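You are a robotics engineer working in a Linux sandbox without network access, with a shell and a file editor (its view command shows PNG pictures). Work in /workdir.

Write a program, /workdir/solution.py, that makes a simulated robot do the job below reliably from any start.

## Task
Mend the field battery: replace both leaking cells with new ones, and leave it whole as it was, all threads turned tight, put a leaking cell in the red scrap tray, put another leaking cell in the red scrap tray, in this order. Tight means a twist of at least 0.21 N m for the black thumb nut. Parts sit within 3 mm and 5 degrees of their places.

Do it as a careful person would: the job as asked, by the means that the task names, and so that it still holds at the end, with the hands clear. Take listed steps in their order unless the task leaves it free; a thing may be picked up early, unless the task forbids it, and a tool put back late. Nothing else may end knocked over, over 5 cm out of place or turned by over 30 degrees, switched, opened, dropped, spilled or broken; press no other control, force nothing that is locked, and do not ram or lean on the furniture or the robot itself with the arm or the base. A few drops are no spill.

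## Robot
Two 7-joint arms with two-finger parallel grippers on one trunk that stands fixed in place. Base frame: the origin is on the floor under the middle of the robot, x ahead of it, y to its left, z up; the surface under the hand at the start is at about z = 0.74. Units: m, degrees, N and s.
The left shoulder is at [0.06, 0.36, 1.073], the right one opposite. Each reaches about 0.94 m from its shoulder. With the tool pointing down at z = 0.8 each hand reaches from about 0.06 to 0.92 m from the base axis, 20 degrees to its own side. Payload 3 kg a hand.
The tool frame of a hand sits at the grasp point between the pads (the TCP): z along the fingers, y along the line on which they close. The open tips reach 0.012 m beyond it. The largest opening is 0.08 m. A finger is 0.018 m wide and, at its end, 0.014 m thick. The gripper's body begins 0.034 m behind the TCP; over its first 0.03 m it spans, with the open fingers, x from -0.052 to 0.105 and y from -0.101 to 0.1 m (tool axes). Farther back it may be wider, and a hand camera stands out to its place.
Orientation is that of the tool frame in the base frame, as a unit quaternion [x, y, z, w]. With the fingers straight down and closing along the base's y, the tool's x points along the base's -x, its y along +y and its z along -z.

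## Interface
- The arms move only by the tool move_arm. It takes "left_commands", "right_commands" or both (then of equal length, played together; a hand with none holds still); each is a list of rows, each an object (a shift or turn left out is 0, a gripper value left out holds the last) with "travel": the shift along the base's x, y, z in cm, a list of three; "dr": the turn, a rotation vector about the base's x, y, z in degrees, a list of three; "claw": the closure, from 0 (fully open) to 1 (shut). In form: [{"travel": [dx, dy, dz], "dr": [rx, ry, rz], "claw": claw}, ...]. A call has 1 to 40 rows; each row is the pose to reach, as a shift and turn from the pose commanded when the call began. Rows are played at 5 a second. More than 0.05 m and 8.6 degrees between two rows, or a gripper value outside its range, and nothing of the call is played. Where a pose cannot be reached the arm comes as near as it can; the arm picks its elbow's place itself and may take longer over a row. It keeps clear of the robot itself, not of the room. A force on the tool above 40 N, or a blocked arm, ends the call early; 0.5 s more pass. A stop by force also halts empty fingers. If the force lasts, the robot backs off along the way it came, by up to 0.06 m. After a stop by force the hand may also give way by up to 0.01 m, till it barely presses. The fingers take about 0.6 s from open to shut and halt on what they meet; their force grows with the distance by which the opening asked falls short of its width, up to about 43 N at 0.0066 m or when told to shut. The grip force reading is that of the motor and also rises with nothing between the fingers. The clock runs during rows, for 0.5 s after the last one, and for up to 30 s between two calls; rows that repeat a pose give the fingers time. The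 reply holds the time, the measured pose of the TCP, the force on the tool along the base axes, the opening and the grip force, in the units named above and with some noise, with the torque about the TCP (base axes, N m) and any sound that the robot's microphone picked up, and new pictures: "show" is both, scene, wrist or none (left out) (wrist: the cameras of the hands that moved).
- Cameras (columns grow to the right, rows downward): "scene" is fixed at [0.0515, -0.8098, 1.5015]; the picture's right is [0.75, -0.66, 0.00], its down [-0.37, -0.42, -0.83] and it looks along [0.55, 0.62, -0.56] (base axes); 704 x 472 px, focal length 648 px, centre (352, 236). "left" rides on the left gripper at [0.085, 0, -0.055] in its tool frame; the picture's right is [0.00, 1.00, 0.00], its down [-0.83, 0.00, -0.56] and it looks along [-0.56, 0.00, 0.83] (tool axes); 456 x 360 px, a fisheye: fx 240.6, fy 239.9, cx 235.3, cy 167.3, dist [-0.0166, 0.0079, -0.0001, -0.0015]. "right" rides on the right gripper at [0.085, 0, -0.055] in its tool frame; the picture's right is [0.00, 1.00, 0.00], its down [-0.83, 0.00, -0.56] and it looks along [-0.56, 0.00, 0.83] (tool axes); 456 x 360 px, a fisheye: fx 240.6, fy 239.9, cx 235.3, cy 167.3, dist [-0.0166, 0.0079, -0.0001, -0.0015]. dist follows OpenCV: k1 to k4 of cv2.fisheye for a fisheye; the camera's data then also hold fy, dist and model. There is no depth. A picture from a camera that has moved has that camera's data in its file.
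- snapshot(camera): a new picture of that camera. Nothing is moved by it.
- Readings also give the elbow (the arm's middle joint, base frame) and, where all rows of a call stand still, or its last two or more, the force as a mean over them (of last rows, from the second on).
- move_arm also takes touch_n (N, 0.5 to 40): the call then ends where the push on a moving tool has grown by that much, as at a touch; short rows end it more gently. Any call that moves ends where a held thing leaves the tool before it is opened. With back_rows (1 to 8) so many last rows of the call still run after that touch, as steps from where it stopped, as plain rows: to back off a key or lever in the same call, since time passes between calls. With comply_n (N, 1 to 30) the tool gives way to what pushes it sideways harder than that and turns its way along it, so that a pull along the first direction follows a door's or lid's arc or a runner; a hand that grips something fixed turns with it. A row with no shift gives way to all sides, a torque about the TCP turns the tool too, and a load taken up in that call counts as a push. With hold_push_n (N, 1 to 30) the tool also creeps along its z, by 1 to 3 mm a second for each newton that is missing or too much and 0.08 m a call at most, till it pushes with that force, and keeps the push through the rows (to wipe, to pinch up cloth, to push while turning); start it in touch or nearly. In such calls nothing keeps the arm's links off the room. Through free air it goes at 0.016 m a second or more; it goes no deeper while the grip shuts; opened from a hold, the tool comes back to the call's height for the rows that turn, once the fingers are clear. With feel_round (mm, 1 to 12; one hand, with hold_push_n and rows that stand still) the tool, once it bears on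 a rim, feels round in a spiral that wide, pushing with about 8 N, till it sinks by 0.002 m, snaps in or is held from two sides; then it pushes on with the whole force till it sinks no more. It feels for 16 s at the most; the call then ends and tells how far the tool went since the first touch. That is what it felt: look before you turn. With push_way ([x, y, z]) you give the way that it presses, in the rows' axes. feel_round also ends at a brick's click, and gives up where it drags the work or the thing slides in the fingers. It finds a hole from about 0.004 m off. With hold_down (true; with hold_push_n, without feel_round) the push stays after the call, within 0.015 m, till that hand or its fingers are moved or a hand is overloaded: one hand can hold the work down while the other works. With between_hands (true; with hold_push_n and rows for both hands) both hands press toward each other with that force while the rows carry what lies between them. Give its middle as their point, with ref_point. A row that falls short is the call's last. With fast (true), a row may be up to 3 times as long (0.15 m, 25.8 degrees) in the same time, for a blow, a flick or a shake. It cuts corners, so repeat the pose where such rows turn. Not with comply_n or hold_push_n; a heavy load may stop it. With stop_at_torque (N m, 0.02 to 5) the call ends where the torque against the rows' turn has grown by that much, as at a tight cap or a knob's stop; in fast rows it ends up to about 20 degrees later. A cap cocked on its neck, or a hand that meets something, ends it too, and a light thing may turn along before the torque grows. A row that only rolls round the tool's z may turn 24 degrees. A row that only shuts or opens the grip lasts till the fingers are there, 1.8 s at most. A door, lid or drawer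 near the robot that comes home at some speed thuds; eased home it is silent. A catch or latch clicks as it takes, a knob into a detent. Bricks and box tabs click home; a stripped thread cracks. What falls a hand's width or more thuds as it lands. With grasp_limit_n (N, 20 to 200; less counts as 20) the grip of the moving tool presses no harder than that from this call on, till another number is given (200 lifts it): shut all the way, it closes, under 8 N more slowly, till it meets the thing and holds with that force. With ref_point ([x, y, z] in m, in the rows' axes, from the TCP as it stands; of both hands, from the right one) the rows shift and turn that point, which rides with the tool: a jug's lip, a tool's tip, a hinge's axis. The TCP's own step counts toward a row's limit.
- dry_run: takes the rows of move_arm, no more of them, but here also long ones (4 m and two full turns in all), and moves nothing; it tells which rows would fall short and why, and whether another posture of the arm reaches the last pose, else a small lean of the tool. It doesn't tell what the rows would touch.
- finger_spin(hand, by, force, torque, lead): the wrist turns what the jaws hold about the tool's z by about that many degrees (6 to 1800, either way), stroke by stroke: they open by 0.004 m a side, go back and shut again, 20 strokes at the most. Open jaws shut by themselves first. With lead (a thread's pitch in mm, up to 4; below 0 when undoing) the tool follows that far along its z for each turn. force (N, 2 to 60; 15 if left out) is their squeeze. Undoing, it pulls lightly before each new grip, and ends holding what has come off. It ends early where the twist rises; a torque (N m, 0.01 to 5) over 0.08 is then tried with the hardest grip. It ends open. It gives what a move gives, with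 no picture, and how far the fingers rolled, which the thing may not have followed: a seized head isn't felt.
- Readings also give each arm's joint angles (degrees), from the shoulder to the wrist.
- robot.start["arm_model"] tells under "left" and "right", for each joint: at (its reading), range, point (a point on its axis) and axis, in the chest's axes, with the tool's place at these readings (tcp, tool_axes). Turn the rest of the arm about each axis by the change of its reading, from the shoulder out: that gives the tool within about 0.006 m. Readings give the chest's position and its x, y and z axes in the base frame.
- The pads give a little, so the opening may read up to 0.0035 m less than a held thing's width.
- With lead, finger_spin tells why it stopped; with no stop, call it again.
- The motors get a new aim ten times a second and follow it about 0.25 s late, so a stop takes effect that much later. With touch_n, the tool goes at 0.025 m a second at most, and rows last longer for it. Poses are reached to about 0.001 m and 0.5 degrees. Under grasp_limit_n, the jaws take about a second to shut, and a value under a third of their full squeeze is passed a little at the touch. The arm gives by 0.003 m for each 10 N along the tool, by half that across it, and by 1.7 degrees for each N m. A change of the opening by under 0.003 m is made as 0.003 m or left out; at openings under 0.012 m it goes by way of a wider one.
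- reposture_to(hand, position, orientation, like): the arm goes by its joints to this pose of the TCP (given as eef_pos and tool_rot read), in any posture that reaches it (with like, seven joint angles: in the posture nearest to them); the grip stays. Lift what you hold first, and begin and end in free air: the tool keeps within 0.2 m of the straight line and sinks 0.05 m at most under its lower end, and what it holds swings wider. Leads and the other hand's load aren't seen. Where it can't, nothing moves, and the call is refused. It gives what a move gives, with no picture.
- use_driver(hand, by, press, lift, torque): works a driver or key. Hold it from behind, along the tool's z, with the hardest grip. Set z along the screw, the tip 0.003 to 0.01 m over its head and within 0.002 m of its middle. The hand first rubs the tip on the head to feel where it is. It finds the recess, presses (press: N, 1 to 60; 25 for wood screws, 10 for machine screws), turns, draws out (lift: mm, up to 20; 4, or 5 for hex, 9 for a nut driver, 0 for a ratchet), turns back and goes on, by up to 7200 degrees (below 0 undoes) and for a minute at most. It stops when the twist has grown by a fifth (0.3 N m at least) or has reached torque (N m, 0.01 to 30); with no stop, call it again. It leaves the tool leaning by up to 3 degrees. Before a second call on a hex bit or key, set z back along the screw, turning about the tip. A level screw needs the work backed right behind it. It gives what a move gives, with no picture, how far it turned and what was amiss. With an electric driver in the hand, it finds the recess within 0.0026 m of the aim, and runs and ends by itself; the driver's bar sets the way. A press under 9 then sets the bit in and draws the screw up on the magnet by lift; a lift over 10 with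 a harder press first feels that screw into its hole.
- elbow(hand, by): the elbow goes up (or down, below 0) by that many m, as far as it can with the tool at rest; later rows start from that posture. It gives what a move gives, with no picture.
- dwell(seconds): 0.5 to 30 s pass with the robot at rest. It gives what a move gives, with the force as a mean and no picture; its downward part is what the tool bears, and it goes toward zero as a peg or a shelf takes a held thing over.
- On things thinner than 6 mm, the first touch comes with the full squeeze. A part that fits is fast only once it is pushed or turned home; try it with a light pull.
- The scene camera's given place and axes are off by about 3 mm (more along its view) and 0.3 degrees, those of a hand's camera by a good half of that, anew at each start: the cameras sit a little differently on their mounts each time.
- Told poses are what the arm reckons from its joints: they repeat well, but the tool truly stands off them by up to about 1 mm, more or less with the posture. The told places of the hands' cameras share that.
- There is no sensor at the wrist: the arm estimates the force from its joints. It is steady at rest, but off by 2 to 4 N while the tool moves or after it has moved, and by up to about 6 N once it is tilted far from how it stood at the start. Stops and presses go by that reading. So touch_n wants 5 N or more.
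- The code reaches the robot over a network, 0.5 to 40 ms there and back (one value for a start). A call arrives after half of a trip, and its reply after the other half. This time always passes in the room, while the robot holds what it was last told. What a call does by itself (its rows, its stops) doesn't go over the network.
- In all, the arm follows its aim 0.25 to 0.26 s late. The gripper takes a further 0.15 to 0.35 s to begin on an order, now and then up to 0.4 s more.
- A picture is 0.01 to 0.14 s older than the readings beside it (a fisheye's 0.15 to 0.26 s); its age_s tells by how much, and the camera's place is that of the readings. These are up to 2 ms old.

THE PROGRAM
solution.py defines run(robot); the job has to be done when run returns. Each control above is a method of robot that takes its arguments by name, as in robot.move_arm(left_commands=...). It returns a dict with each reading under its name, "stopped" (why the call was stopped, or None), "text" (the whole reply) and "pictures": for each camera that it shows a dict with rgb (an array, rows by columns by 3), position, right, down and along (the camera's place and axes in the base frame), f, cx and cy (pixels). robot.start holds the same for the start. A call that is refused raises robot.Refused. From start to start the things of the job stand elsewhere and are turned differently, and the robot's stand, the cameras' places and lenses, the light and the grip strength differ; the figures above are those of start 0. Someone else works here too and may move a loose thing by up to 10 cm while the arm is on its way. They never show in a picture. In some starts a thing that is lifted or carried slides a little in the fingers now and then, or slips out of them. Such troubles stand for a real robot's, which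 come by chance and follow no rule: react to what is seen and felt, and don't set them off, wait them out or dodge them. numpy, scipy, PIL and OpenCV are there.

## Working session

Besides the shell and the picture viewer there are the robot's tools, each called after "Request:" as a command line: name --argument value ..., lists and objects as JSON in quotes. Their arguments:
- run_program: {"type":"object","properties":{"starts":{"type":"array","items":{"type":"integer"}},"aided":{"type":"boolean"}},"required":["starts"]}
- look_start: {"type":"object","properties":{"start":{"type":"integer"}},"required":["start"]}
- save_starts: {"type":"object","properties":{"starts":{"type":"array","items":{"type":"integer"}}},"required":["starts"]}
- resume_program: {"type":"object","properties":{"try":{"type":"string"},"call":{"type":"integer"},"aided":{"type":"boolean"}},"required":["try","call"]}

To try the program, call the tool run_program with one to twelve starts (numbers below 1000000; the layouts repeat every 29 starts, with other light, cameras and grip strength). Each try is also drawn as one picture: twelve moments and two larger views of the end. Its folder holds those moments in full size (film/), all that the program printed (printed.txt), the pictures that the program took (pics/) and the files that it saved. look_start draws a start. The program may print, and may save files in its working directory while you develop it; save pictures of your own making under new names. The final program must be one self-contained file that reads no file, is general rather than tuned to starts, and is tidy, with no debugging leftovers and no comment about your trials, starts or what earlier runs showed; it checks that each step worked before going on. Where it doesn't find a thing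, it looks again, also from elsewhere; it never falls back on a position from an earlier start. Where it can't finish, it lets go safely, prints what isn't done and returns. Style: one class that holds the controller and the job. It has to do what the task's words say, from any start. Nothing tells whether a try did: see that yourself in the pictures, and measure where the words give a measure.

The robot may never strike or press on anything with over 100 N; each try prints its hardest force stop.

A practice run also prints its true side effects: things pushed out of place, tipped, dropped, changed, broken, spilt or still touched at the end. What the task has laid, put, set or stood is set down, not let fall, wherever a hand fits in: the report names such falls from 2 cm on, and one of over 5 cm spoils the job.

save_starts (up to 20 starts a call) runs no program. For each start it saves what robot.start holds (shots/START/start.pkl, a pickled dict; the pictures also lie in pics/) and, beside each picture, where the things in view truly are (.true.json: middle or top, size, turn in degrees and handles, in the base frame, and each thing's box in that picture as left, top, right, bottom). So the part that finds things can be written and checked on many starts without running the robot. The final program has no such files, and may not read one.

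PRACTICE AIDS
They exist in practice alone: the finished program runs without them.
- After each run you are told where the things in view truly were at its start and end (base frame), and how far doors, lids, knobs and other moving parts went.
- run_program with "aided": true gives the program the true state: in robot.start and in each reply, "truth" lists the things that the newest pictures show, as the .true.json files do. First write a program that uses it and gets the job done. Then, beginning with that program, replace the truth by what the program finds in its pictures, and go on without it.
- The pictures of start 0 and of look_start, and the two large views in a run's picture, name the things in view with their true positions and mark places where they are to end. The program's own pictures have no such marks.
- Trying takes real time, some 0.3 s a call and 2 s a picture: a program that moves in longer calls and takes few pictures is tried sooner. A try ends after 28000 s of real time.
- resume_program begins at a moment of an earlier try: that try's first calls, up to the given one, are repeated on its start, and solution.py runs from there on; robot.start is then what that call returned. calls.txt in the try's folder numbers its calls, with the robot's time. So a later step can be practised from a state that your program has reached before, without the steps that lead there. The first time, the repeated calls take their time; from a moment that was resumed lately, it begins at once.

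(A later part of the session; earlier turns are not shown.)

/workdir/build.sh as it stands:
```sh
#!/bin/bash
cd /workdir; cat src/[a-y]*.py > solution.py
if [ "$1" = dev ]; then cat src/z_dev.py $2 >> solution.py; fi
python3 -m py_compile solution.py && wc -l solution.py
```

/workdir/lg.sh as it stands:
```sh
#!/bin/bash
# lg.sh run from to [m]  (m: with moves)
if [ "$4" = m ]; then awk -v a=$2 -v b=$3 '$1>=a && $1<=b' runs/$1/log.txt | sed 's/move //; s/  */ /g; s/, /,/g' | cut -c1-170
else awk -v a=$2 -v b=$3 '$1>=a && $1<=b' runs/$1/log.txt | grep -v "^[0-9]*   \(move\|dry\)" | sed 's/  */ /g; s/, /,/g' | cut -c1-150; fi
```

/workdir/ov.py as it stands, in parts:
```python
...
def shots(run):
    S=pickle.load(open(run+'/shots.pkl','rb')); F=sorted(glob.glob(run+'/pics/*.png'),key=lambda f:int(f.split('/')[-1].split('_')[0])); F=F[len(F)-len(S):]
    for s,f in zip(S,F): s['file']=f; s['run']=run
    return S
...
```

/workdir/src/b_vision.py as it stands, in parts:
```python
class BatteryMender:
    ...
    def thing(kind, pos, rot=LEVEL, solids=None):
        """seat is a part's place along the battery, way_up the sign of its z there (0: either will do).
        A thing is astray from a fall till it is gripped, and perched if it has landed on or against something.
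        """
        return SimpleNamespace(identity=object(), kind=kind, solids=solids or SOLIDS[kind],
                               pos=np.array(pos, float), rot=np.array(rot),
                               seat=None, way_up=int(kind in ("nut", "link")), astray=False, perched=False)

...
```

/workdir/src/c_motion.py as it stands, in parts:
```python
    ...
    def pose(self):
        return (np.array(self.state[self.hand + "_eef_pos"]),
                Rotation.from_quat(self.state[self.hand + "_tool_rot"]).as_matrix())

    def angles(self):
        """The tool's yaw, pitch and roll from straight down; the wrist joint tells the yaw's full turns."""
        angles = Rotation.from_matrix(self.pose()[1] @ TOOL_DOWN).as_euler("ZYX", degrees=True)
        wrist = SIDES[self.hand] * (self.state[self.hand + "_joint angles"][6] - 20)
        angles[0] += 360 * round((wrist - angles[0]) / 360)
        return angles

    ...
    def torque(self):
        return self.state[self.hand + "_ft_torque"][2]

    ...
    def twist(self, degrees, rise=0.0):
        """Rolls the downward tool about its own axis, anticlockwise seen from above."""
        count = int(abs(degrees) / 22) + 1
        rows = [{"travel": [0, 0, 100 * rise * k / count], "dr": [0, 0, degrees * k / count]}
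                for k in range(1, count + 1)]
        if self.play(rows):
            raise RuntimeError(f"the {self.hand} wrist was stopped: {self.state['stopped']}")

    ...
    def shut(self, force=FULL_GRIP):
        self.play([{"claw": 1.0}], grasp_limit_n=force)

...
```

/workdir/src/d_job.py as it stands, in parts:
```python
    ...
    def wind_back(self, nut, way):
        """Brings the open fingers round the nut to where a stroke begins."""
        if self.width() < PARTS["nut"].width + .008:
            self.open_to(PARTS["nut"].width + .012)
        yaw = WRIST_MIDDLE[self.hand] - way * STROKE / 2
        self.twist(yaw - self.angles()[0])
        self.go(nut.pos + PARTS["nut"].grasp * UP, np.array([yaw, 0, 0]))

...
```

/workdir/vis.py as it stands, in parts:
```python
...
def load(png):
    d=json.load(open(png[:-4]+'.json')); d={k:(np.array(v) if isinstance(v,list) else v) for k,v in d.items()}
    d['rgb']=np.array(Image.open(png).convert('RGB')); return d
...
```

```bash
cd /workdir && ./lg.sh 025_start23 660 680 m | cut -c1-150; echo ...; ./lg.sh 025_start23 764 780 m | cut -c1-150; echo ...; ./lg.sh 025_start23 815 845 m | cut -c1-150
```

```text
660 l t949.0 1r [] 0.33375 -> [0.5288,0.1914,0.8725] [-0.2,-0.2,-0.3] F[0.4,2.7,-0.7] T0.19 w0.0529 j7 -10.4 
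661 look #155
661 fit nut 0.96 at [0.5285,0.1914,0.7475] h-30.4 up 1.0 moved [-0.2,-0.6,0.0] err [0.5,0.4,-0.5] tilt 0
662 l t949.9 2r [-0.03,-0.0,0.0] -> [0.5289,0.1919,0.8724] [0.3,0.1,0.3] F[0.3,0.2,-1.2] T0.28 w0.0529 j7 -9.3 
663 l t954.2 19r [-0.04,-0.05,-9.04] {'touch_n': 8} -> [0.5285,0.1911,0.7813] [-0.2,0.3,-0.1] F[1.6,1.3,-0.5] T0.4 w0.0529 j7 -19.7 
664 look #156
664 fit nut 0.95 at [0.5282,0.1916,0.7475] h-30.4 up 1.0 moved [-0.3,0.2,0.0] err [0.2,0.6,-0.5] tilt 0
665 l t956.1 6r [-0.03,0.05,-2.73] {'touch_n': 8} -> [0.5272,0.1913,0.7549] [-0.2,-0.3,0.2] F[1.2,1.7,0.1] T0.16 w0.0529 j7 -22.2 
666 l t957.8 1r [] 1.0 {'grasp_limit_n': 200} -> [0.5275,0.1923,0.755] [-0.2,-0.3,0.2] F[1.4,1.2,-0.4] T0.08 w0.0288 j7 -22.2 
667 look #157
667 fit nut 0.94 at [0.5285,0.1924,0.7479] h-30.4 up 1.0 moved [0.3,0.1,0.4] err [0.5,0.4,-0.1] tilt 0
668 l t958.8 2r [0.0,0.0,0.85] {'touch_n': 25} -> [0.528,0.1919,0.7628] [-0.2,-0.3,0.3] F[0.4,0.4,-2.3] T0.05 w0.0288 j7 -21.2 
669 l t960.1 4r [0.0,0.0,11.19] -> [0.5275,0.1915,0.8753] [-0.2,-0.3,0.2] F[0.3,0.4,-0.8] T0.08 w0.0288 j7 -9.6 
669 seat nut [left] t960.1
670 l t963.2 13r [10.37,2.14,-0.07] -> [0.6318,0.2139,0.8742] [-89.4,-0.4,-0.2] F[0.6,1.2,-1.5] T0.04 w0.0286 j7 -95.3 
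671 look #158
671 grip nut 0.90 [-1.0,0.0,8.4] pitch -0.2 tilt 0.1 err [0.8,0.8,0.8] tilt 1
671 fit holder 0.70 at [0.6329,0.0522,0.74] h90.6 up 1.0 moved [0.5,0.4,0.0] 
672 l t964.7 2r [-0.06,-0.06,0.18] -> [0.6313,0.2124,0.8763] [-89.2,0.1,-0.1] F[0.4,0.8,-1.4] T0.23 w0.0286 j7 -94.6 
673 l t966.0 4r [-0.01,0.09,-1.64] {'touch_n': 8} -> [0.6308,0.2136,0.8596] [-89.7,-0.6,0.2] F[0.4,1.9,-0.5] T0.26 w0.0286 j7 -97.4 
674 look #159
674 grip nut 0.85 [-1.0,-0.0,8.7] pitch -0.2 tilt 0.1 err [-0.2,0.5,-0.1] tilt 2
674 fit holder 0.75 at [0.6328,0.0526,0.74] h90.5 up 1.0 moved [-0.1,0.4,0.0] 
675 l t967.2 1r [0.06,0.01,-0.04] {'touch_n': 8} -> [0.6307,0.2135,0.8597] [-89.2,0.1,-0.1] F[1.2,2.1,-0.1] T0.24 w0.0286 j7 -96.2 
676 l t969.1 8r [0.0,0.0,-1.45] {'touch_n': 6} -> [0.6308,0.2129,0.8497] [-89.4,0.2,0.0] F[0.6,0.0,0.6] T0.22 w0.0286 j7 -96.7 ["stopped in row 7 (lef
677 l t970.2 1r [] 0.43374999999999997 -> [0.6313,0.214,0.8496] [-89.2,0.2,0.0] F[0.5,0.2,-0.9] T0.16 w0.0456 j7 -96.8 
678 l t971.1 2r [0.0,0.0,3.0] -> [0.6314,0.2131,0.8793] [-89.4,0.2,0.0] F[0.7,0.6,-1.3] T0.1 w0.0456 j7 -94.5 
679 look #160
679 fit holder 0.82 at [0.6325,0.0522,0.74] h90.6 up 1.0 moved [-0.3,-0.4,0.0] 
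679 fit nut 0.89 at [0.631,0.2122,0.841] h-119.5 up 1.0 moved [0.1,0.0,0.0] err [0.0,1.2,-0.0] tilt 0
679 tighten nut [left] t971.1
680 l t973.4 7r [-0.04,-0.09,-3.18] {'touch_n': 8} -> [0.6311,0.2125,0.8477] [-89.4,0.1,-0.1] F[1.0,0.6,-0.5] T0.45 w0.0456 j7 -96.2 
...
764 r t1102.4 4r [0.0,0.0,11.1] -> [0.5301,-0.1117,0.8738] [0.3,-0.1,-0.1] F[-0.8,0.2,-0.6] T-0.11 w0.0288 j7 35.3 
764 seat nut [right] t1102.4
765 r t1105.5 13r [10.4,0.41,-0.03] -> [0.6342,-0.1079,0.8731] [90.2,0.1,0.4] F[-0.4,0.7,0.9] T0.0 w0.0288 j7 -50.3 
766 look #164
766 grip nut 0.93 [0.2,-0.3,6.1] pitch 0.0 tilt 0.1 err [-0.5,0.9,0.0] tilt 0
766 fit holder 0.70 at [0.6313,0.0516,0.74] h90.7 up 1.0 moved [-1.2,-0.6,0.0] 
767 r t1106.9 2r [-0.11,-0.04,0.05] -> [0.6331,-0.1082,0.8744] [91.1,-0.3,-0.3] F[-0.1,0.8,0.4] T-0.06 w0.0288 j7 -50.9 
768 r t1108.2 4r [-0.0,-0.01,-1.68] {'touch_n': 8} -> [0.633,-0.1083,0.8574] [90.6,0.2,0.0] F[-0.8,0.5,1.4] T0.12 w0.0288 j7 -49.5 
769 look #165
769 grip nut 0.92 [0.1,-0.4,6.3] pitch 0.0 tilt 0.1 err [-0.6,0.5,0.1] tilt 0
769 fit holder 0.59 at [0.6312,0.052,0.74] h90.9 up 1.0 moved [-0.2,0.4,0.0] 
770 r t1109.5 1r [0.02,0.04,-0.06] {'touch_n': 8} -> [0.6334,-0.1077,0.8563] [90.9,0.2,0.0] F[-0.4,0.2,1.1] T0.01 w0.0288 j7 -49.7 
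771 r t1111.3 8r [0.0,0.0,-1.45] {'touch_n': 6} -> [0.6326,-0.1077,0.8472] [91.0,0.2,0.0] F[-0.1,0.7,1.6] T0.08 w0.0288 j7 -49.5 ["stopped in row 7 (r
772 r t1112.3 1r [] 0.43374999999999997 -> [0.6335,-0.1079,0.8473] [91.1,0.2,0.0] F[-0.6,0.8,1.0] T0.06 w0.0458 j7 -49.5 
773 r t1113.2 2r [0.0,0.0,3.0] -> [0.6335,-0.1075,0.8769] [91.1,0.2,0.0] F[-1.3,-0.6,-0.6] T-0.09 w0.0458 j7 -50.9 
774 look #166
774 fit holder 0.55 at [0.6311,0.0527,0.74] h90.8 up 1.0 moved [-0.0,0.7,0.0] 
774 fit nut 0.92 at [0.6332,-0.1072,0.841] h-59.8 up 1.0 moved [-0.1,0.1,0.0] err [0.2,1.8,-0.0] tilt 0
774 tighten nut [right] t1113.2
775 r t1115.2 6r [-0.03,0.03,-2.94] {'touch_n': 8} -> [0.6332,-0.1077,0.8473] [91.1,0.2,0.0] F[-1.7,0.9,1.1] T0.12 w0.0458 j7 -49.7 
776 r t1116.9 5r [0.0,0.0,0.0] -> [0.6332,-0.108,0.8473] [-160.3,0.1,0.2] F[0.1,-0.6,0.2] T-0.13 w0.0458 j7 -148.1 
777 r t1117.8 2r [0.0,0.08,0.02] -> [0.6331,-0.1064,0.8479] [-160.0,0.0,-0.2] F[0.3,-0.5,0.2] T-0.17 w0.0458 j7 -148.6 
778 r t1119.7 1r [] 1.0 {'grasp_limit_n': 20} -> [0.6334,-0.108,0.8477] [-160.1,0.1,-0.1] F[0.9,-1.8,0.6] T-0.14 w0.0293 j7 -148.6 
779 r t1122.6 12r [0.0,0.0,-0.09] -> [0.6321,-0.1074,0.8469] [-60.1,0.1,-0.2] F[-5.3,-4.6,-0.6] T0.11 w0.0293 j7 85.7 
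780 r t1124.1 1r [] 0.48375 -> [0.632,-0.1073,0.8469] [-60.0,0.1,-0.2] F[-1.1,-1.9,-1.6] T0.09 w0.0413 j7 85.7 
...
815 r t1200.4 1r [] 0.48375 -> [0.6323,-0.1087,0.8405] [-60.3,-0.1,-0.2] F[0.3,1.8,-0.8] T-0.08 w0.0413 j7 84.2 
816 r t1203.3 12r [0.0,0.0,0.0] -> [0.6326,-0.1067,0.8407] [-159.3,-0.1,0.1] F[-1.3,1.5,-0.9] T-0.14 w0.0413 j7 -150.5 
817 r t1204.2 2r [0.06,-0.05,-0.04] -> [0.6336,-0.1071,0.8401] [-160.4,-0.1,0.1] F[-0.7,1.2,0.1] T-0.15 w0.0412 j7 -149.6 
818 r t1206.1 1r [] 1.0 {'grasp_limit_n': 20} -> [0.6332,-0.1068,0.8405] [-160.7,0.1,0.0] F[-0.3,1.6,2.0] T0.0 w0.0292 j7 -149.3 
819 r t1209.0 12r [0.0,0.0,-0.03] -> [0.6328,-0.1098,0.8399] [-60.5,0.0,-0.2] F[-2.9,-6.1,0.5] T0.15 w0.0293 j7 84.2 
820 r t1210.4 1r [] 0.48375 -> [0.6328,-0.1099,0.84] [-60.5,0.0,-0.2] F[-0.6,-0.2,0.1] T0.03 w0.0412 j7 84.2 
821 r t1213.3 12r [0.0,0.0,0.0] -> [0.6333,-0.1075,0.8399] [-159.4,0.2,0.3] F[0.6,1.2,1.2] T-0.02 w0.0412 j7 -150.3 
822 r t1214.2 2r [-0.01,0.03,0.01] -> [0.6331,-0.1072,0.8399] [-160.4,-0.1,-0.0] F[0.3,1.7,0.8] T-0.07 w0.0412 j7 -149.7 
823 r t1215.3 1r [] 1.0 {'grasp_limit_n': 200} -> [0.6331,-0.1068,0.8401] [-160.4,-0.1,-0.0] F[-0.7,2.8,1.5] T0.01 w0.0288 j7 -149.7 
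824 r t1216.0 1r [0.0,0.0,0.0] -> [0.6333,-0.1073,0.8401] [-179.8,0.0,0.0] F[0.4,-0.6,-1.7] T0.21 w0.0288 j7 -132.0 
825 r t1216.7 1r [0.0,0.0,0.0] -> [0.6333,-0.108,0.84] [159.9,0.1,-0.0] F[-2.1,-3.2,-1.5] T0.24 w0.0288 j7 -113.6 
826 r t1217.4 1r [0.0,0.0,0.0] -> [0.633,-0.1085,0.8399] [139.8,0.2,-0.1] F[-4.0,-4.1,0.7] T0.34 w0.0288 j7 -95.5 
827 r t1218.1 1r [0.0,0.0,0.0] -> [0.6324,-0.1089,0.8395] [119.7,0.1,-0.2] F[-3.2,-4.5,0.1] T0.36 w0.0288 j7 -77.6 
828 r t1218.8 1r [0.0,0.0,0.0] -> [0.6321,-0.1091,0.8395] [99.3,-0.1,-0.1] F[-8.0,-4.4,2.0] T0.16 w0.0288 j7 -59.4 
829 r t1219.7 1r [0.0,0.0,0.0] -> [0.6314,-0.109,0.8395] [79.9,0.1,-0.2] F[-6.9,-3.9,-0.1] T0.45 w0.0288 j7 -41.9 
830 r t1220.4 1r [0.0,0.0,0.0] -> [0.6317,-0.1086,0.8396] [59.8,0.2,-0.1] F[-6.6,-4.4,-1.7] T0.41 w0.0289 j7 -24.0 
831 r t1221.1 1r [0.0,0.0,0.0] -> [0.6321,-0.1082,0.8397] [39.5,-0.0,-0.3] F[-7.2,-4.5,0.7] T0.12 w0.0289 j7 -5.7 
832 r t1223.0 1r [] 0.43374999999999997 -> [0.6317,-0.1082,0.8396] [39.4,0.0,-0.5] F[-1.5,0.8,-0.3] T-0.05 w0.0449 j7 -5.4 
833 r t1223.9 2r [0.0,0.0,3.0] -> [0.633,-0.107,0.8693] [39.5,0.1,-0.2] F[-0.6,0.8,0.4] T-0.16 w0.0449 j7 -6.7 
834 r t1224.8 2r [0.0,0.0,0.32] -> [0.633,-0.1072,0.8729] [39.5,0.1,-0.2] F[-0.8,1.1,-0.5] T-0.2 w0.0449 j7 -6.8 
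835 r t1228.0 13r [-25.3,-37.28,14.71] -> [0.3805,-0.4797,1.0196] [-0.3,-0.2,0.1] F[0.8,-1.0,-2.5] T-0.03 w0.0449 j7 -19.8 
835 take leaking cell [left] t1228.0
836 grasp [0.0,0.0,22.0] [-60.0,0.0,0.0] w0.0328 o0.057 easy True merit 0.079 0.1s
837 l t1230.4 9r [11.46,-1.58,-14.76] -> [0.4946,0.4633,0.8728] [-59.9,0.1,-0.1] F[1.7,1.7,-0.3] T0.19 w0.0456 j7 -48.4 
838 l t1231.5 1r [] 0.2899999999999999 -> [0.4944,0.4636,0.8726] [-60.0,0.1,-0.1] F[1.0,1.2,-0.8] T0.17 w0.0566 j7 -48.4 
839 look #167
839 fit leaking cell 0.68 at [0.4953,0.4644,0.7705] h45.3 up -1.0 moved [0.7,0.6,0.0] err [0.3,1.4,0.5] tilt 180
840 l t1232.5 2r [0.09,0.08,0.0] -> [0.4955,0.4646,0.8726] [-60.0,0.1,-0.1] F[1.0,1.5,-0.9] T0.35 w0.0566 j7 -48.4 
841 l t1235.2 11r [-0.02,-0.02,-5.21] {'touch_n': 8} -> [0.4948,0.4644,0.8204] [-59.9,-0.3,0.2] F[0.5,1.8,0.8] T0.36 w0.0566 j7 -39.9 
842 look #168
842 fit leaking cell 0.69 at [0.4953,0.4638,0.7705] h45.3 up -1.0 moved [-0.0,-0.5,0.0] err [0.3,0.8,0.5] tilt 180
843 l t1237.0 6r [0.05,-0.06,-2.79] {'touch_n': 8} -> [0.4955,0.4641,0.7925] [-60.0,0.1,-0.1] F[1.3,0.4,-0.2] T0.26 w0.0566 j7 -35.1 
844 l t1238.7 1r [] 1.0 {'grasp_limit_n': 200} -> [0.4954,0.4642,0.7925] [-60.0,0.2,-0.1] F[1.4,0.3,-0.4] T0.27 w0.0328 j7 -35.1 
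845 look #169
845 fit leaking cell 0.73 at [0.4956,0.4639,0.7703] h45.3 up -1.0 moved [0.1,-0.0,-0.2] err [0.6,0.9,-0.7] tilt 180
```

```bash
cd /workdir && ls runs/025_start23/film; python3 - <<'E'
import pickle
S=pickle.load(open('runs/025_start23/shots.pkl','rb'))
print(len(S))
for k in range(150,len(S)):
    s=S[k]
    T=[(t['name'][:8],t['centre'],t['tilt']) for t in s['truth'] or [] if 'centre' in t and t['centre'][2]>.8]
    if k in (158,160,164,166) or k>166: print(k,s['n'],T)
E
```

```text
00_0s.png
01_46s.png
02_81s.png
03_137s.png
04_201s.png
05_313s.png
06_436s.png
07_603s.png
08_786s.png
09_970s.png
10_1134s.png
11_1288s.png
177
158 671 [('yellow c', [0.631, 0.144, 0.819], 0), ('yellow c', [0.632, 0.051, 0.819], 0), ('yellow c', [0.633, -0.04, 0.819], 0), ('clamp ba', [0.632, 0.051, 0.82], 0), ('black th', [0.631, 0.212, 0.865], 1)]
160 679 [('yellow c', [0.631, 0.144, 0.819], 0), ('yellow c', [0.632, 0.051, 0.819], 0), ('yellow c', [0.633, -0.04, 0.819], 0), ('clamp ba', [0.632, 0.051, 0.82], 0), ('black th', [0.631, 0.211, 0.841], 0)]
164 766 [('yellow c', [0.63, 0.144, 0.82], 1), ('yellow c', [0.632, 0.052, 0.819], 0), ('yellow c', [0.633, -0.04, 0.819], 0), ('clamp ba', [0.631, 0.052, 0.823], 1), ('black th', [0.631, 0.212, 0.832], 0), ('black th', [0.635, -0.109, 0.867], 0)]
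166 774 [('yellow c', [0.63, 0.144, 0.82], 1), ('yellow c', [0.632, 0.051, 0.819], 0), ('yellow c', [0.633, -0.04, 0.819], 0), ('clamp ba', [0.631, 0.052, 0.823], 1), ('black th', [0.631, 0.211, 0.832], 0), ('black th', [0.633, -0.109, 0.841], 0)]
167 839 [('yellow c', [0.633, 0.145, 0.819], 0), ('yellow c', [0.634, 0.052, 0.819], 0), ('yellow c', [0.633, -0.039, 0.819], 0), ('clamp ba', [0.633, 0.053, 0.82], 0), ('black th', [0.632, 0.213, 0.833], 0), ('black th', [0.634, -0.107, 0.835], 0)]
168 842 [('yellow c', [0.633, 0.145, 0.819], 0), ('yellow c', [0.634, 0.052, 0.819], 0), ('yellow c', [0.633, -0.039, 0.819], 0), ('clamp ba', [0.633, 0.053, 0.82], 0), ('black th', [0.632, 0.213, 0.833], 0), ('black th', [0.634, -0.107, 0.835], 0)]
169 845 [('yellow c', [0.633, 0.145, 0.819], 0), ('yellow c', [0.634, 0.052, 0.819], 0), ('yellow c', [0.633, -0.039, 0.819], 0), ('clamp ba', [0.633, 0.053, 0.82], 0), ('black th', [0.632, 0.213, 0.833], 0), ('black th', [0.634, -0.107, 0.835], 0)]
170 849 [('yellow c', [0.633, 0.145, 0.819], 0), ('yellow c', [0.634, 0.052, 0.819], 0), ('yellow c', [0.633, -0.039, 0.819], 0), ('clamp ba', [0.633, 0.053, 0.82], 0), ('black th', [0.632, 0.213, 0.833], 0), ('black th', [0.634, -0.107, 0.835], 0), ('leaking ', [0.53, 0.439, 0.898], 180)]
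171 857 [('yellow c', [0.633, 0.145, 0.819], 0), ('yellow c', [0.634, 0.052, 0.819], 0), ('yellow c', [0.633, -0.039, 0.819], 0), ('clamp ba', [0.633, 0.053, 0.82], 0), ('black th', [0.632, 0.213, 0.833], 0), ('black th', [0.634, -0.107, 0.835], 0)]
172 862 [('yellow c', [0.633, 0.145, 0.819], 0), ('yellow c', [0.634, 0.052, 0.819], 0), ('yellow c', [0.633, -0.039, 0.819], 0), ('clamp ba', [0.633, 0.053, 0.82], 0), ('black th', [0.632, 0.213, 0.833], 0), ('black th', [0.634, -0.107, 0.835], 0)]
173 865 [('yellow c', [0.633, 0.145, 0.819], 0), ('yellow c', [0.634, 0.052, 0.819], 0), ('yellow c', [0.633, -0.039, 0.819], 0), ('clamp ba', [0.633, 0.053, 0.82], 0), ('black th', [0.632, 0.213, 0.833], 0), ('black th', [0.634, -0.107, 0.835], 0)]
174 868 [('yellow c', [0.633, 0.145, 0.819], 0), ('yellow c', [0.634, 0.052, 0.819], 0), ('yellow c', [0.633, -0.039, 0.819], 0), ('clamp ba', [0.633, 0.053, 0.82], 0), ('black th', [0.632, 0.213, 0.833], 0), ('black th', [0.634, -0.107, 0.835], 0)]
175 872 [('yellow c', [0.633, 0.145, 0.819], 0), ('yellow c', [0.634, 0.052, 0.819], 0), ('yellow c', [0.633, -0.039, 0.819], 0), ('clamp ba', [0.633, 0.053, 0.82], 0), ('black th', [0.632, 0.213, 0.833], 0), ('black th', [0.634, -0.107, 0.835], 0), ('leaking ', [0.7, 0.3, 0.898], 0)]
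176 880 [('yellow c', [0.633, 0.145, 0.819], 0), ('yellow c', [0.634, 0.052, 0.819], 0), ('yellow c', [0.633, -0.039, 0.819], 0), ('clamp ba', [0.633, 0.053, 0.82], 0), ('black th', [0.632, 0.213, 0.833], 0), ('black th', [0.634, -0.107, 0.835], 0)]
```

```bash
cd /workdir && cat > nz.py <<'E'
# nut and bar heights: at the start, when the second nut goes on, at the end
import pickle,glob,sys,re
for d in sorted(sum([glob.glob(f'runs/{r}_start*') for r in sys.argv[1:]],[])):
    try: S=pickle.load(open(d+'/shots.pkl','rb'))
    except Exception: continue
    L=open(d+'/log.txt').read().split('\n')
    tt=[int(l.split()[0]) for l in L if re.match(r'\d+ tighten',l)]
    if len(tt)<2: continue
    def st(s):
        T=s['truth'] or []
        return ' '.join(f"{'bar' if 'bar' in t['name'] else 'nut'} {t['centre'][2]:.3f}"+(f"/{t['tilt']}" if 'bar' in t['name'] else '') for t in sorted(T,key=lambda t:t.get('centre',[0,0])[1]) if 'centre' in t and ('nut' in t['name'] or 'bar' in t['name']) and t['centre'][2]>.8)
    mid=[s for s in S if s['n']<=tt[-1]][-1]
    end=max([s for s in S if s['n']>tt[-1]] or [mid],key=lambda s:len(st(s)))
    print(d[5:],'|',st(max(S[:6],key=lambda s:len(st(s)))),'|',st(mid),'|',st(end),'|',re.findall(r'tight at (\S+)',open(d+'/printed.txt').read()))
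E
python3 nz.py 018 019 020 021 022 023 024 025
```

```text
018_start2 | nut 0.833 bar 0.820/0 nut 0.833 | nut 0.841 bar 0.821/1 nut 0.833 | nut 0.833 bar 0.820/0 nut 0.833 | ['0.32', '0.39']
018_start8 | nut 0.833 bar 0.820/0 nut 0.833 | nut 0.833 bar 0.820/0 nut 0.841 | nut 0.833 bar 0.820/0 nut 0.833 | ['0.33', '0.28']
018_start9 | nut 0.833 bar 0.820/0 nut 0.833 | nut 0.841 bar 0.821/1 nut 0.833 | nut 0.833 bar 0.820/0 nut 0.833 | ['0.36', '0.30']
021_start7 | nut 0.833 bar 0.820/0 nut 0.833 | nut 0.833 bar 0.820/0 nut 0.841 | nut 0.833 bar 0.820/0 nut 0.833 | ['0.37', '0.38']
022_start0 | nut 0.833 bar 0.820/0 nut 0.833 | nut 0.833 bar 0.820/0 nut 0.841 | nut 0.833 bar 0.820/0 nut 0.833 | ['0.29', '0.31']
022_start1 | nut 0.833 bar 0.820/0 nut 0.833 | nut 0.841 bar 0.821/1 nut 0.833 | nut 0.841 bar 0.821/1 nut 0.833 | ['0.28']
022_start10 | nut 0.833 bar 0.820/0 nut 0.833 | nut 0.833 bar 0.821/1 nut 0.841 | nut 0.833 bar 0.820/0 nut 0.833 | ['0.27', '0.27']
022_start11 | nut 0.833 bar 0.820/0 nut 0.833 | nut 0.833 bar 0.821/1 nut 0.841 | nut 0.833 bar 0.820/0 nut 0.833 | ['0.34', '0.33']
022_start12 | nut 0.833 bar 0.820/0 nut 0.833 | nut 0.841 bar 0.823/1 nut 0.832 | nut 0.834 bar 0.820/0 nut 0.833 | ['0.46', '0.28']
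022_start13 | nut 0.833 bar 0.820/0 nut 0.833 | nut 0.833 bar 0.821/1 nut 0.841 | nut 0.833 bar 0.820/0 nut 0.833 | ['0.36', '0.41']
022_start14 | nut 0.833 bar 0.820/0 nut 0.833 | nut 0.833 bar 0.821/1 nut 0.841 | nut 0.833 bar 0.820/0 nut 0.833 | ['0.30', '0.30']
022_start3 | nut 0.833 bar 0.820/0 nut 0.833 | nut 0.833 bar 0.821/1 nut 0.841 | nut 0.833 bar 0.821/1 nut 0.841 | ['0.34']
022_start8 | nut 0.833 bar 0.820/0 nut 0.833 | nut 0.833 bar 0.820/0 nut 0.841 | nut 0.833 bar 0.820/0 nut 0.833 | ['0.33', '0.33']
024_start15 | nut 0.833 bar 0.820/0 nut 0.833 | nut 0.833 bar 0.821/1 nut 0.841 | nut 0.833 bar 0.820/0 nut 0.833 | ['0.33', '0.34']
024_start16 | nut 0.833 bar 0.820/0 nut 0.833 | nut 0.833 bar 0.820/0 nut 0.841 | nut 0.833 bar 0.820/0 nut 0.833 | ['0.49', '0.67']
024_start17 | nut 0.833 bar 0.820/0 nut 0.833 | nut 0.841 bar 0.821/1 nut 0.833 | nut 0.833 bar 0.820/0 nut 0.833 | ['0.42', '0.50']
024_start18 | nut 0.833 bar 0.820/0 nut 0.833 | nut 0.833 bar 0.820/0 nut 0.841 | nut 0.833 bar 0.820/0 nut 0.833 | ['0.38', '0.50']
025_start20 | nut 0.833 bar 0.820/0 nut 0.833 | nut 0.841 bar 0.823/1 nut 0.832 | nut 0.834 bar 0.820/0 nut 0.833 | ['0.32', '0.38']
025_start23 | nut 0.833 bar 0.820/0 nut 0.833 | nut 0.841 bar 0.823/1 nut 0.832 | nut 0.835 bar 0.820/0 nut 0.833 | ['0.34', '0.31']
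```

```bash
cd /workdir && python3 - <<'E'
import pickle
S=pickle.load(open('runs/025_start23/shots.pkl','rb'))
for k in (160,166,167):
    for t in S[k]['truth']:
        if 'nut' in t['name'] or 'bar' in t['name']: print(k,t)
E
sed -n 675,682p runs/025_start23/calls.txt | cut -c1-150; grep -n "^7[0-9][0-9] " runs/025_start23/log.txt | sed -n 20,60p | sed 's/move //; s/  */ /g; s/, /,/g' | cut -c1-140
```

```text
160 {'name': 'clamp bar', 'centre': [0.632, 0.051, 0.82], 'size': [0.35, 0.03, 0.012], 'yaw': -89.0, 'tilt': 0, 'foot_top_z': [0.814, 0.826]}
160 {'name': 'black thumb nut', 'centre': [0.631, 0.211, 0.841], 'size': [0.03, 0.03, 0.015], 'yaw': 171.0, 'tilt': 0, 'foot_top_z': [0.833, 0.848]}
160 {'name': 'black thumb nut', 'centre': [0.53, -0.112, 0.748], 'size': [0.03, 0.03, 0.015], 'yaw': 124.0, 'tilt': 0, 'foot_top_z': [0.74, 0.755]}
166 {'name': 'clamp bar', 'centre': [0.631, 0.052, 0.823], 'size': [0.35, 0.03, 0.012], 'yaw': -90.0, 'tilt': 1, 'foot_top_z': [0.812, 0.833]}
166 {'name': 'black thumb nut', 'centre': [0.631, 0.211, 0.832], 'size': [0.03, 0.03, 0.015], 'yaw': 177.0, 'tilt': 0, 'foot_top_z': [0.825, 0.84]}
166 {'name': 'black thumb nut', 'centre': [0.633, -0.109, 0.841], 'size': [0.03, 0.03, 0.015], 'yaw': -145.0, 'tilt': 0, 'foot_top_z': [0.833, 0.848]}
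167 {'name': 'clamp bar', 'centre': [0.633, 0.053, 0.82], 'size': [0.35, 0.03, 0.012], 'yaw': -90.0, 'tilt': 0, 'foot_top_z': [0.813, 0.827]}
167 {'name': 'black thumb nut', 'centre': [0.632, 0.213, 0.833], 'size': [0.03, 0.03, 0.015], 'yaw': -177.0, 'tilt': 0, 'foot_top_z': [0.825, 0.84]}
167 {'name': 'black thumb nut', 'centre': [0.634, -0.107, 0.835], 'size': [0.03, 0.03, 0.015], 'yaw': -172.0, 'tilt': 0, 'foot_top_z': [0.827, 0.842]}
675 967.2 s move_arm
676 969.1 s move_arm
677 970.2 s move_arm
678 971.1 s move_arm
679 971.1 s snapshot
680 973.4 s move_arm
681 975.3 s move_arm
682 976.2 s move_arm
970:719 l t1047.0 12r [0.0,0.0,-0.09] -> [0.6304,0.2119,0.8397] [159.4,0.1,-0.1] F[-1.9,1.0,-0.8] T0.27 w0.0292 j7 -196.9 
971:720 l t1048.1 1r [] 0.48375 -> [0.6318,0.2127,0.8411] [159.3,0.1,-0.1] F[0.2,2.5,-1.2] T0.09 w0.0412 j7 -197.0 
972:721 l t1051.0 12r [0.0,0.0,0.0] -> [0.6314,0.2127,0.8402] [60.9,-0.0,0.3] F[1.3,1.8,-1.2] T0.15 w0.0412 j7 40.0 
973:722 l t1051.9 2r [-0.04,-0.05,0.01] -> [0.631,0.2113,0.8404] [59.3,0.0,-0.3] F[0.7,0.9,-0.3] T0.09 w0.0412 j7 38.5 
974:723 l t1053.5 1r [] 1.0 {'grasp_limit_n': 20} -> [0.631,0.2113,0.8403] [59.5,0.0,-0.3] F[0.7,0.9,-0.3] T0.12 w0.0292 j7 38.5 
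975:724 l t1057.2 12r [0.0,0.0,-0.03] -> [0.6312,0.2116,0.8393] [159.2,0.2,-0.3] F[2.1,0.5,-0.5] T0.33 w0.0292 j7 -197.2 
976:725 l t1058.9 1r [] 0.48375 -> [0.6311,0.2117,0.8404] [159.2,0.2,-0.3] F[1.2,1.6,0.2] T0.22 w0.041 j7 -197.2 
977:726 l t1061.8 12r [0.0,0.0,0.0] -> [0.631,0.2119,0.84] [60.5,0.0,-0.3] F[-0.7,1.5,0.0] T0.16 w0.041 j7 39.2 
978:727 l t1062.7 2r [0.0,0.03,-0.0] -> [0.631,0.2119,0.8401] [60.0,0.1,-0.4] F[-0.5,0.9,0.2] T0.12 w0.041 j7 38.8 
979:728 l t1063.8 1r [] 1.0 {'grasp_limit_n': 200} -> [0.631,0.2119,0.8402] [59.7,0.1,0.1] F[1.7,0.6,-0.2] T0.17 w0.0292 j7 38.7 
980:729 l t1064.5 1r [0.0,0.0,0.0] -> [0.631,0.2119,0.8402] [39.6,0.1,0.0] F[0.5,2.0,0.0] T0.09 w0.0292 j7 20.3 
981:730 l t1065.2 1r [0.0,0.0,0.0] -> [0.6311,0.2118,0.8401] [19.6,-0.0,0.1] F[2.1,1.4,-0.6] T0.18 w0.0292 j7 1.4 
982:731 l t1065.9 1r [0.0,0.0,0.0] -> [0.6311,0.2117,0.8401] [-0.5,0.0,0.1] F[1.8,1.0,-1.0] T0.21 w0.0292 j7 -16.6 
983:732 l t1066.6 1r [0.0,0.0,0.0] -> [0.6311,0.2117,0.84] [-20.1,0.0,0.1] F[1.1,0.0,-0.9] T0.22 w0.0292 j7 -35.4 
984:733 l t1067.3 1r [0.0,0.0,0.0] -> [0.6311,0.2116,0.8399] [-40.0,-0.1,0.0] F[-0.6,-0.2,0.1] T0.38 w0.0292 j7 -53.0 
985:734 l t1068.0 1r [0.0,0.0,0.0] -> [0.631,0.2116,0.8399] [-60.0,-0.1,0.1] F[-2.1,0.0,-0.5] T0.33 w0.0292 j7 -71.5 
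986:735 l t1068.7 1r [0.0,0.0,0.0] -> [0.6308,0.2122,0.8397] [-79.8,-0.2,0.1] F[-1.1,-0.8,-0.7] T0.59 w0.0292 j7 -88.9 
987:736 l t1069.5 1r [0.0,0.0,0.0] -> [0.631,0.2125,0.8396] [-99.8,-0.1,0.1] F[0.3,2.5,-1.8] T0.37 w0.0288 j7 -107.2 
988:737 l t1070.4 1r [] 0.48375 -> [0.631,0.2126,0.8396] [-100.3,0.0,0.2] F[-0.1,1.9,-0.2] T0.16 w0.0418 j7 -107.6 
989:738 l t1072.5 8r [0.0,0.0,0.0] -> [0.6312,0.2121,0.8397] [60.4,0.0,0.0] F[1.6,2.4,-1.1] T0.35 w0.0418 j7 39.3 
990:739 l t1073.4 2r [-0.02,0.01,0.03] -> [0.6311,0.2125,0.84] [59.5,0.0,0.0] F[1.0,2.5,-0.6] T0.32 w0.0418 j7 38.5 
991:740 l t1075.0 1r [] 1.0 {'grasp_limit_n': 200} -> [0.6312,0.2124,0.8401] [59.5,0.0,0.0] F[1.6,2.2,-1.2] T0.28 w0.0287 j7 38.5 
992:741 l t1075.7 1r [0.0,0.0,0.0] -> [0.6314,0.2123,0.8401] [40.3,-0.0,-0.3] F[4.9,0.4,-1.4] T0.64 w0.0288 j7 20.8 
993:742 l t1076.4 1r [0.0,0.0,0.0] -> [0.6309,0.2116,0.8405] [19.9,0.1,-0.1] F[4.1,0.2,-0.8] T0.34 w0.0288 j7 1.4 
994:743 l t1077.3 1r [0.0,0.0,0.0] -> [0.6309,0.2116,0.8405] [-0.2,0.1,-0.1] F[1.9,2.3,-0.8] T0.5 w0.0286 j7 -16.8 
995:744 l t1078.1 1r [0.0,0.0,0.0] -> [0.6312,0.2115,0.8404] [-19.9,0.0,0.0] F[0.9,0.8,-1.3] T0.52 w0.029 j7 -35.3 
996:745 l t1078.8 1r [0.0,0.0,0.0] -> [0.6305,0.2119,0.8404] [-39.9,0.0,-0.3] F[1.6,1.1,0.0] T0.58 w0.0286 j7 -53.0 
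997:746 l t1079.5 1r [0.0,0.0,0.0] -> [0.6306,0.212,0.8404] [-59.6,0.2,-0.1] F[1.3,1.3,0.3] T0.48 w0.0288 j7 -70.9 
998:747 l t1080.3 1r [0.0,0.0,0.0] -> [0.6308,0.2118,0.8404] [-80.2,-0.1,0.1] F[2.0,1.4,-2.1] T0.34 w0.0286 j7 -89.3 
999:748 l t1081.0 1r [0.0,0.0,0.0] -> [0.6309,0.212,0.8404] [-100.0,-0.1,0.1] F[0.6,1.8,-0.7] T0.48 w0.0286 j7 -107.6 
1000:749 l t1082.2 1r [] 0.43374999999999997 -> [0.6309,0.212,0.8404] [-100.6,-0.1,0.1] F[0.8,1.5,-0.7] T0.25 w0.0456 j7 -108.1 
1001:750 l t1083.1 2r [0.0,0.0,3.0] -> [0.6309,0.2122,0.8702] [-100.6,-0.1,0.1] F[2.2,1.9,-1.4] T0.2 w0.0456 j7 -105.8 
1002:751 l t1084.0 2r [0.0,0.0,0.23] -> [0.6308,0.2125,0.8726] [-100.6,-0.1,0.1] F[0.8,1.3,-0.7] T0.24 w0.0456 j7 -105.7 
1003:752 l t1087.3 14r [-25.08,26.75,14.74] -> [0.3802,0.4794,1.0204] [0.1,-0.0,0.1] F[1.5,2.1,-0.7] T0.12 w0.0456 j7 6.6 
1004:752 take nut [right] t1087.3
1005:753 grasp [0.0,0.0,6.0] [0.0,0.0,0.0] w0.0293 o0.053 easy True merit 0.074 0.1s
1006:754 r t1090.3 12r [15.04,36.83,-14.73] -> [0.5298,-0.111,0.8728] [-0.1,-0.1,-0.1] F[-0.4,0.9,-0.4] T-0.06 w0.049 j7 36.4 
1007:755 r t1091.4 1r [] 0.33375 -> [0.5299,-0.1112,0.8728] [-0.1,-0.1,-0.1] F[-0.3,1.1,-0.5] T-0.05 w0.053 j7 36.3 
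1008:756 look #161
1009:756 fit nut 0.98 at [0.5298,-0.1122,0.7475] h-150.2 up 1.0 moved [-0.3,-0.8,0.0] err [-0.2,-0.2,-0.5] tilt 0
1010:757 r t1092.4 2r [-0.01,-0.1,0.0] -> [0.5304,-0.1123,0.8724] [-0.1,-0.1,-0.1] F[-0.2,1.8,0.0] T0.02 w0.053 j7 36.2 
```

```bash
cd /workdir && cat > x_nut.py <<'E'


class Exp(Dev):
    def tell(self, tag):
        r = self.robot.snapshot(camera=self.hand)
        T = r["truth"]; p = self.pose()[0]
        n = min([t for t in T if "nut" in t["name"]], key=lambda t: np.linalg.norm(t["centre"] - p), default={})
        b = [t for t in T if "bar" in t["name"]]
        print(tag, f"yaw {self.angles()[0]:.0f} T {self.torque():.2f} Fz {self.state[self.hand + '_wrist_force'][2]} nut {n.get('yaw')} {n.get('foot_top_z')} bar {b[0]['foot_top_z'] if b else ''}", flush=True)

    def run(self):
        self.hand = "left"
        self.battery = [self.thing("holder", (.632, .052, .74))]
        nut = self.thing("nut", (.631, .212, .8335))
        self.tell("start")
        for force in (10, 20, 30, 200, 200):
            self.wind_back(nut, -1)
            self.shut(force)
            self.tell(f"shut {force}")
            for _ in range(5):
                self.twist(-25)
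                self.tell("   ")


def run(robot):
    Exp(robot).run()
E
./build.sh dev x_nut.py
```

```text
1494 solution.py
```

Request:
resume_program --try "runs/025_start23" --call 727 --aided true

```text
start 23: the program ran to its end; ended at 1112 s after 75 calls; force stops 0; side effects: cells nut0 is still touched; picture: runs/026_start23/film.png
truly, at the start (base frame, m): blue dry cell middle [0.635, 0.165, 0.778], turned -90.0 degrees; blue dry cell middle [0.635, 0.119, 0.778], turned -90.0 degrees; blue dry cell middle [0.424, -0.24, 0.77], turned -52.0 degrees; blue dry cell middle [0.713, -0.212, 0.776], turned -120.0 degrees; blue dry cell middle [0.635, -0.019, 0.778], turned -90.0 degrees; blue dry cell middle [0.635, -0.065, 0.778], turned -90.0 degrees; yellow cell link middle [0.635, 0.142, 0.819], turned -90.0 degrees; yellow cell link middle [0.635, 0.05, 0.819], turned -90.0 degrees; yellow cell link middle [0.635, -0.042, 0.819], turned -90.0 degrees; clamp bar middle [0.635, 0.05, 0.82], turned -90.0 degrees; black thumb nut middle [0.635, 0.21, 0.833], turned -90.0 degrees; black thumb nut middle [0.635, -0.11, 0.833], turned -90.0 degrees; leaking cell middle [0.635, 0.073, 0.778], turned -90.0 degrees; leaking cell middle [0.635, 0.027, 0.778], turned -90.0 degrees; cells scrap top [0.623, 0.373, 0.744], turned -118.0 degrees; red scrap tray middle [0.623, 0.373, 0.76], turned -118.0 degrees
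truly, at the end (base frame, m): blue dry cell middle [0.63, 0.166, 0.778], turned -89.0 degrees; blue dry cell middle [0.632, 0.121, 0.778], turned -89.0 degrees; blue dry cell middle [0.632, 0.075, 0.778], turned -81.0 degrees; blue dry cell middle [0.633, 0.028, 0.778], turned -89.0 degrees; blue dry cell middle [0.633, -0.018, 0.778], turned -89.0 degrees; blue dry cell middle [0.633, -0.064, 0.778], turned -89.0 degrees; yellow cell link middle [0.63, 0.144, 0.82], turned -89.0 degrees; yellow cell link middle [0.632, 0.052, 0.819], turned -90.0 degrees; yellow cell link middle [0.633, -0.04, 0.819], turned -89.0 degrees; clamp bar middle [0.631, 0.052, 0.823], turned -90.0 degrees; black thumb nut middle [0.63, 0.212, 0.832], turned 172.0 degrees; black thumb nut middle [0.53, -0.112, 0.748], turned 124.0 degrees; leaking cell middle [0.735, 0.268, 0.77], turned -139.0 degrees; leaking cell middle [0.495, 0.463, 0.77], turned -45.0 degrees; cells scrap top [0.623, 0.373, 0.744], turned -118.0 degrees; cell holder middle [0.632, 0.052, 0.789], turned -90.0 degrees
start yaw 60 T 0.12 Fz 0.2 nut -11.0 [0.825, 0.84] bar [0.813, 0.831]
shut 10 yaw 59 T 0.16 Fz -0.8 nut -11.0 [0.825, 0.84] bar [0.813, 0.831]
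    yaw 35 T 0.15 Fz -0.3 nut -35.0 [0.825, 0.84] bar [0.812, 0.832]
    yaw 10 T 0.22 Fz -1.3 nut -60.0 [0.825, 0.84] bar [0.812, 0.833]
    yaw -15 T 0.32 Fz -0.9 nut -85.0 [0.825, 0.84] bar [0.812, 0.833]
    yaw -40 T 0.19 Fz 1.8 nut -99.0 [0.825, 0.84] bar [0.812, 0.833]
    yaw -65 T 0.41 Fz -0.2 nut -119.0 [0.825, 0.84] bar [0.812, 0.833]
shut 20 yaw 60 T 0.21 Fz 0.0 nut -119.0 [0.825, 0.84] bar [0.812, 0.833]
    yaw 35 T 0.31 Fz -1.1 nut -123.0 [0.825, 0.84] bar [0.812, 0.833]
    yaw 10 T 0.22 Fz -0.7 nut -124.0 [0.825, 0.84] bar [0.812, 0.833]
    yaw -15 T 0.26 Fz -0.6 nut -125.0 [0.825, 0.84] bar [0.812, 0.833]
    yaw -40 T 0.30 Fz -0.1 nut -129.0 [0.825, 0.84] bar [0.812, 0.833]
    yaw -65 T 0.46 Fz -0.9 nut -131.0 [0.825, 0.84] bar [0.812, 0.833]
shut 30 yaw 60 T 0.18 Fz -1.0 nut -131.0 [0.825, 0.84] bar [0.812, 0.833]
    yaw 35 T 0.34 Fz -0.9 nut -145.0 [0.825, 0.84] bar [0.812, 0.833]
    yaw 10 T 0.37 Fz -0.5 nut -148.0 [0.825, 0.84] bar [0.812, 0.833]
    yaw -15 T 0.40 Fz -0.4 nut -149.0 [0.825, 0.84] bar [0.812, 0.833]
    yaw -40 T 0.35 Fz -0.1 nut -150.0 [0.825, 0.84] bar [0.812, 0.833]
    yaw -65 T 0.40 Fz 2.0 nut -151.0 [0.825, 0.84] bar [0.812, 0.833]
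shut 200 yaw 60 T 0.19 Fz -1.3 nut -151.0 [0.825, 0.84] bar [0.812, 0.833]
    yaw 35 T 0.70 Fz 0.5 nut -172.0 [0.825, 0.84] bar [0.812, 0.833]
    yaw 10 T 0.53 Fz -1.4 nut -175.0 [0.825, 0.84] bar [0.812, 0.833]
    yaw -15 T 0.63 Fz -0.4 nut -177.0 [0.825, 0.84] bar [0.812, 0.833]
    yaw -40 T 0.42 Fz -1.3 nut -179.0 [0.825, 0.84] bar [0.812, 0.833]
    yaw -65 T 0.55 Fz -0.9 nut 179.0 [0.825, 0.84] bar [0.812, 0.833]
shut 200 yaw 60 T 0.30 Fz -0.9 nut 179.0 [0.825, 0.84] bar [0.812, 0.833]
    yaw 35 T 0.53 Fz -1.3 nut 177.0 [0.825, 0.84] bar [0.812, 0.833]
    yaw 10 T 0.40 Fz -0.7 nut 176.0 [0.825, 0.84] bar [0.812, 0.833]
    yaw -15 T 0.64 Fz -1.5 nut 175.0 [0.825, 0.84] bar [0.812, 0.833]
    yaw -40 T 0.38 Fz -0.1 nut 173.0 [0.825, 0.84] bar [0.812, 0.833]
    yaw -64 T 0.78 Fz -0.9 nut 172.0 [0.825, 0.84] bar [0.812, 0.833]
```

```bash
cd /workdir && cat > nz2.py <<'E'
import pickle,glob,sys,re
for d in sorted(sum([glob.glob(f'runs/{r}_start*') for r in sys.argv[1:]],[])):
    try: S=pickle.load(open(d+'/shots.pkl','rb'))
    except Exception: continue
    L=open(d+'/log.txt').read().split('\n')
    tt=[int(l.split()[0]) for l in L if re.match(r'\d+ tighten',l)]
    if len(tt)<2: continue
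    def st(s):
        T=s['truth'] or []
        return ' '.join((f"bar {t['foot_top_z'][1]:.3f}" if 'bar' in t['name'] else f"{t['yaw']:.0f}@{str(t['centre'][2])[2:]}/{str(t['foot_top_z'][0])[2:]}-{str(t['foot_top_z'][1])[2:]}") for t in sorted(T,key=lambda t:t.get('centre',[0,0])[1]) if 'centre' in t and ('nut' in t['name'] or 'bar' in t['name']) and t['centre'][2]>.8)
    at=lambda n:[s for s in S if s['n']<=n][-1]
    end=max([s for s in S if s['n']>tt[-1]] or [at(tt[-1])],key=lambda s:len(st(s)))
    print(d[5:],'|',st(at(tt[0])),'|',st(at(tt[1])),'|',st(end))
E
python3 nz2.py 018 021 022 024 025; python3 - <<'E'
import pickle
S=pickle.load(open('/workdir/runs/025_start23/shots.pkl','rb'))
print([t for t in S[4]['truth'] if 'nut' in t['name']])
E
```

```text
018_start2 | bar 0.826 170@841/833-848 | -149@841/833-848 bar 0.828 -8@833/825-84 | -151@833/826-841 bar 0.826 -8@833/825-84
018_start8 | -145@841/833-848 bar 0.826 | 50@833/825-84 bar 0.828 168@841/833-848 | 50@833/825-84 bar 0.826 167@833/826-841
018_start9 | bar 0.826 171@841/833-848 | -149@841/833-848 bar 0.828 -3@833/825-84 | -150@833/826-841 bar 0.826 -3@833/825-84
021_start7 | 4@841/833-848 bar 0.826 | -165@833/825-84 bar 0.828 -10@841/833-848 | -165@833/825-84 bar 0.826 -11@833/826-841
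022_start0 | -136@841/833-848 bar 0.826 | 56@833/825-84 bar 0.828 -11@841/833-848 | 57@833/825-84 bar 0.826 -12@833/826-841
022_start1 | bar 0.826 169@841/833-848 | -157@841/833-848 bar 0.828 -21@833/825-84 | -48@841/833-848 bar 0.828 -21@833/825-84
022_start10 | -150@841/833-848 bar 0.826 | 129@841/833-848 bar 0.826 | -60@833/825-84 bar 0.826 165@833/826-841
022_start11 | -150@841/833-848 bar 0.826 | 29@833/825-84 bar 0.828 -153@841/833-848 | 30@833/825-84 bar 0.826 -154@833/826-841
022_start12 | bar 0.826 169@841/833-848 | -122@841/833-848 bar 0.833 -152@832/825-84 | 148@834/826-841 bar 0.826 -128@833/825-84
022_start13 | -159@841/833-848 bar 0.826 | 23@833/825-84 bar 0.828 -11@841/833-848 | 23@833/825-84 bar 0.826 -12@833/826-841
022_start14 | -147@841/833-848 bar 0.826 | 27@833/825-84 bar 0.828 169@841/833-848 | 27@833/825-84 bar 0.826 67@833/826-841
022_start3 | -148@841/833-848 bar 0.826 | 44@833/825-84 bar 0.828 -161@841/833-848 | 48@833/825-84 bar 0.829 -21@841/833-848
022_start8 | -154@841/833-848 bar 0.826 | 32@833/825-84 bar 0.828 170@841/833-848 | 33@833/825-84 bar 0.826 -24@833/826-841
024_start15 | -150@841/833-848 bar 0.826 | 33@833/825-84 bar 0.828 170@841/833-848 | 33@833/825-84 bar 0.826 169@833/826-841
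024_start16 | -150@841/833-848 bar 0.826 | 32@833/825-84 bar 0.828 125@841/833-848 | 32@833/825-84 bar 0.826 124@833/826-841
024_start17 | bar 0.826 -10@841/833-848 | -149@841/833-848 bar 0.828 155@833/825-84 | -151@833/826-841 bar 0.826 155@833/825-84
024_start18 | -151@841/833-848 bar 0.826 | 38@833/825-84 bar 0.828 -68@841/833-848 | 38@833/825-84 bar 0.826 -70@833/826-841
025_start20 | bar 0.826 39@841/833-848 | -145@841/833-848 bar 0.833 55@832/825-84 | 114@834/827-842 bar 0.827 60@833/825-84
025_start23 | bar 0.826 171@841/833-848 | -145@841/833-848 bar 0.833 177@832/825-84 | -172@835/827-842 bar 0.827 -177@833/825-84
[{'name': 'black thumb nut', 'centre': [0.635, 0.21, 0.833], 'size': [0.03, 0.03, 0.015], 'yaw': -90.0, 'tilt': 0, 'foot_top_z': [0.826, 0.841]}, {'name': 'black thumb nut', 'centre': [0.635, -0.11, 0.833], 'size': [0.03, 0.03, 0.015], 'yaw': -90.0, 'tilt': 0, 'foot_top_z': [0.826, 0.841]}]
```

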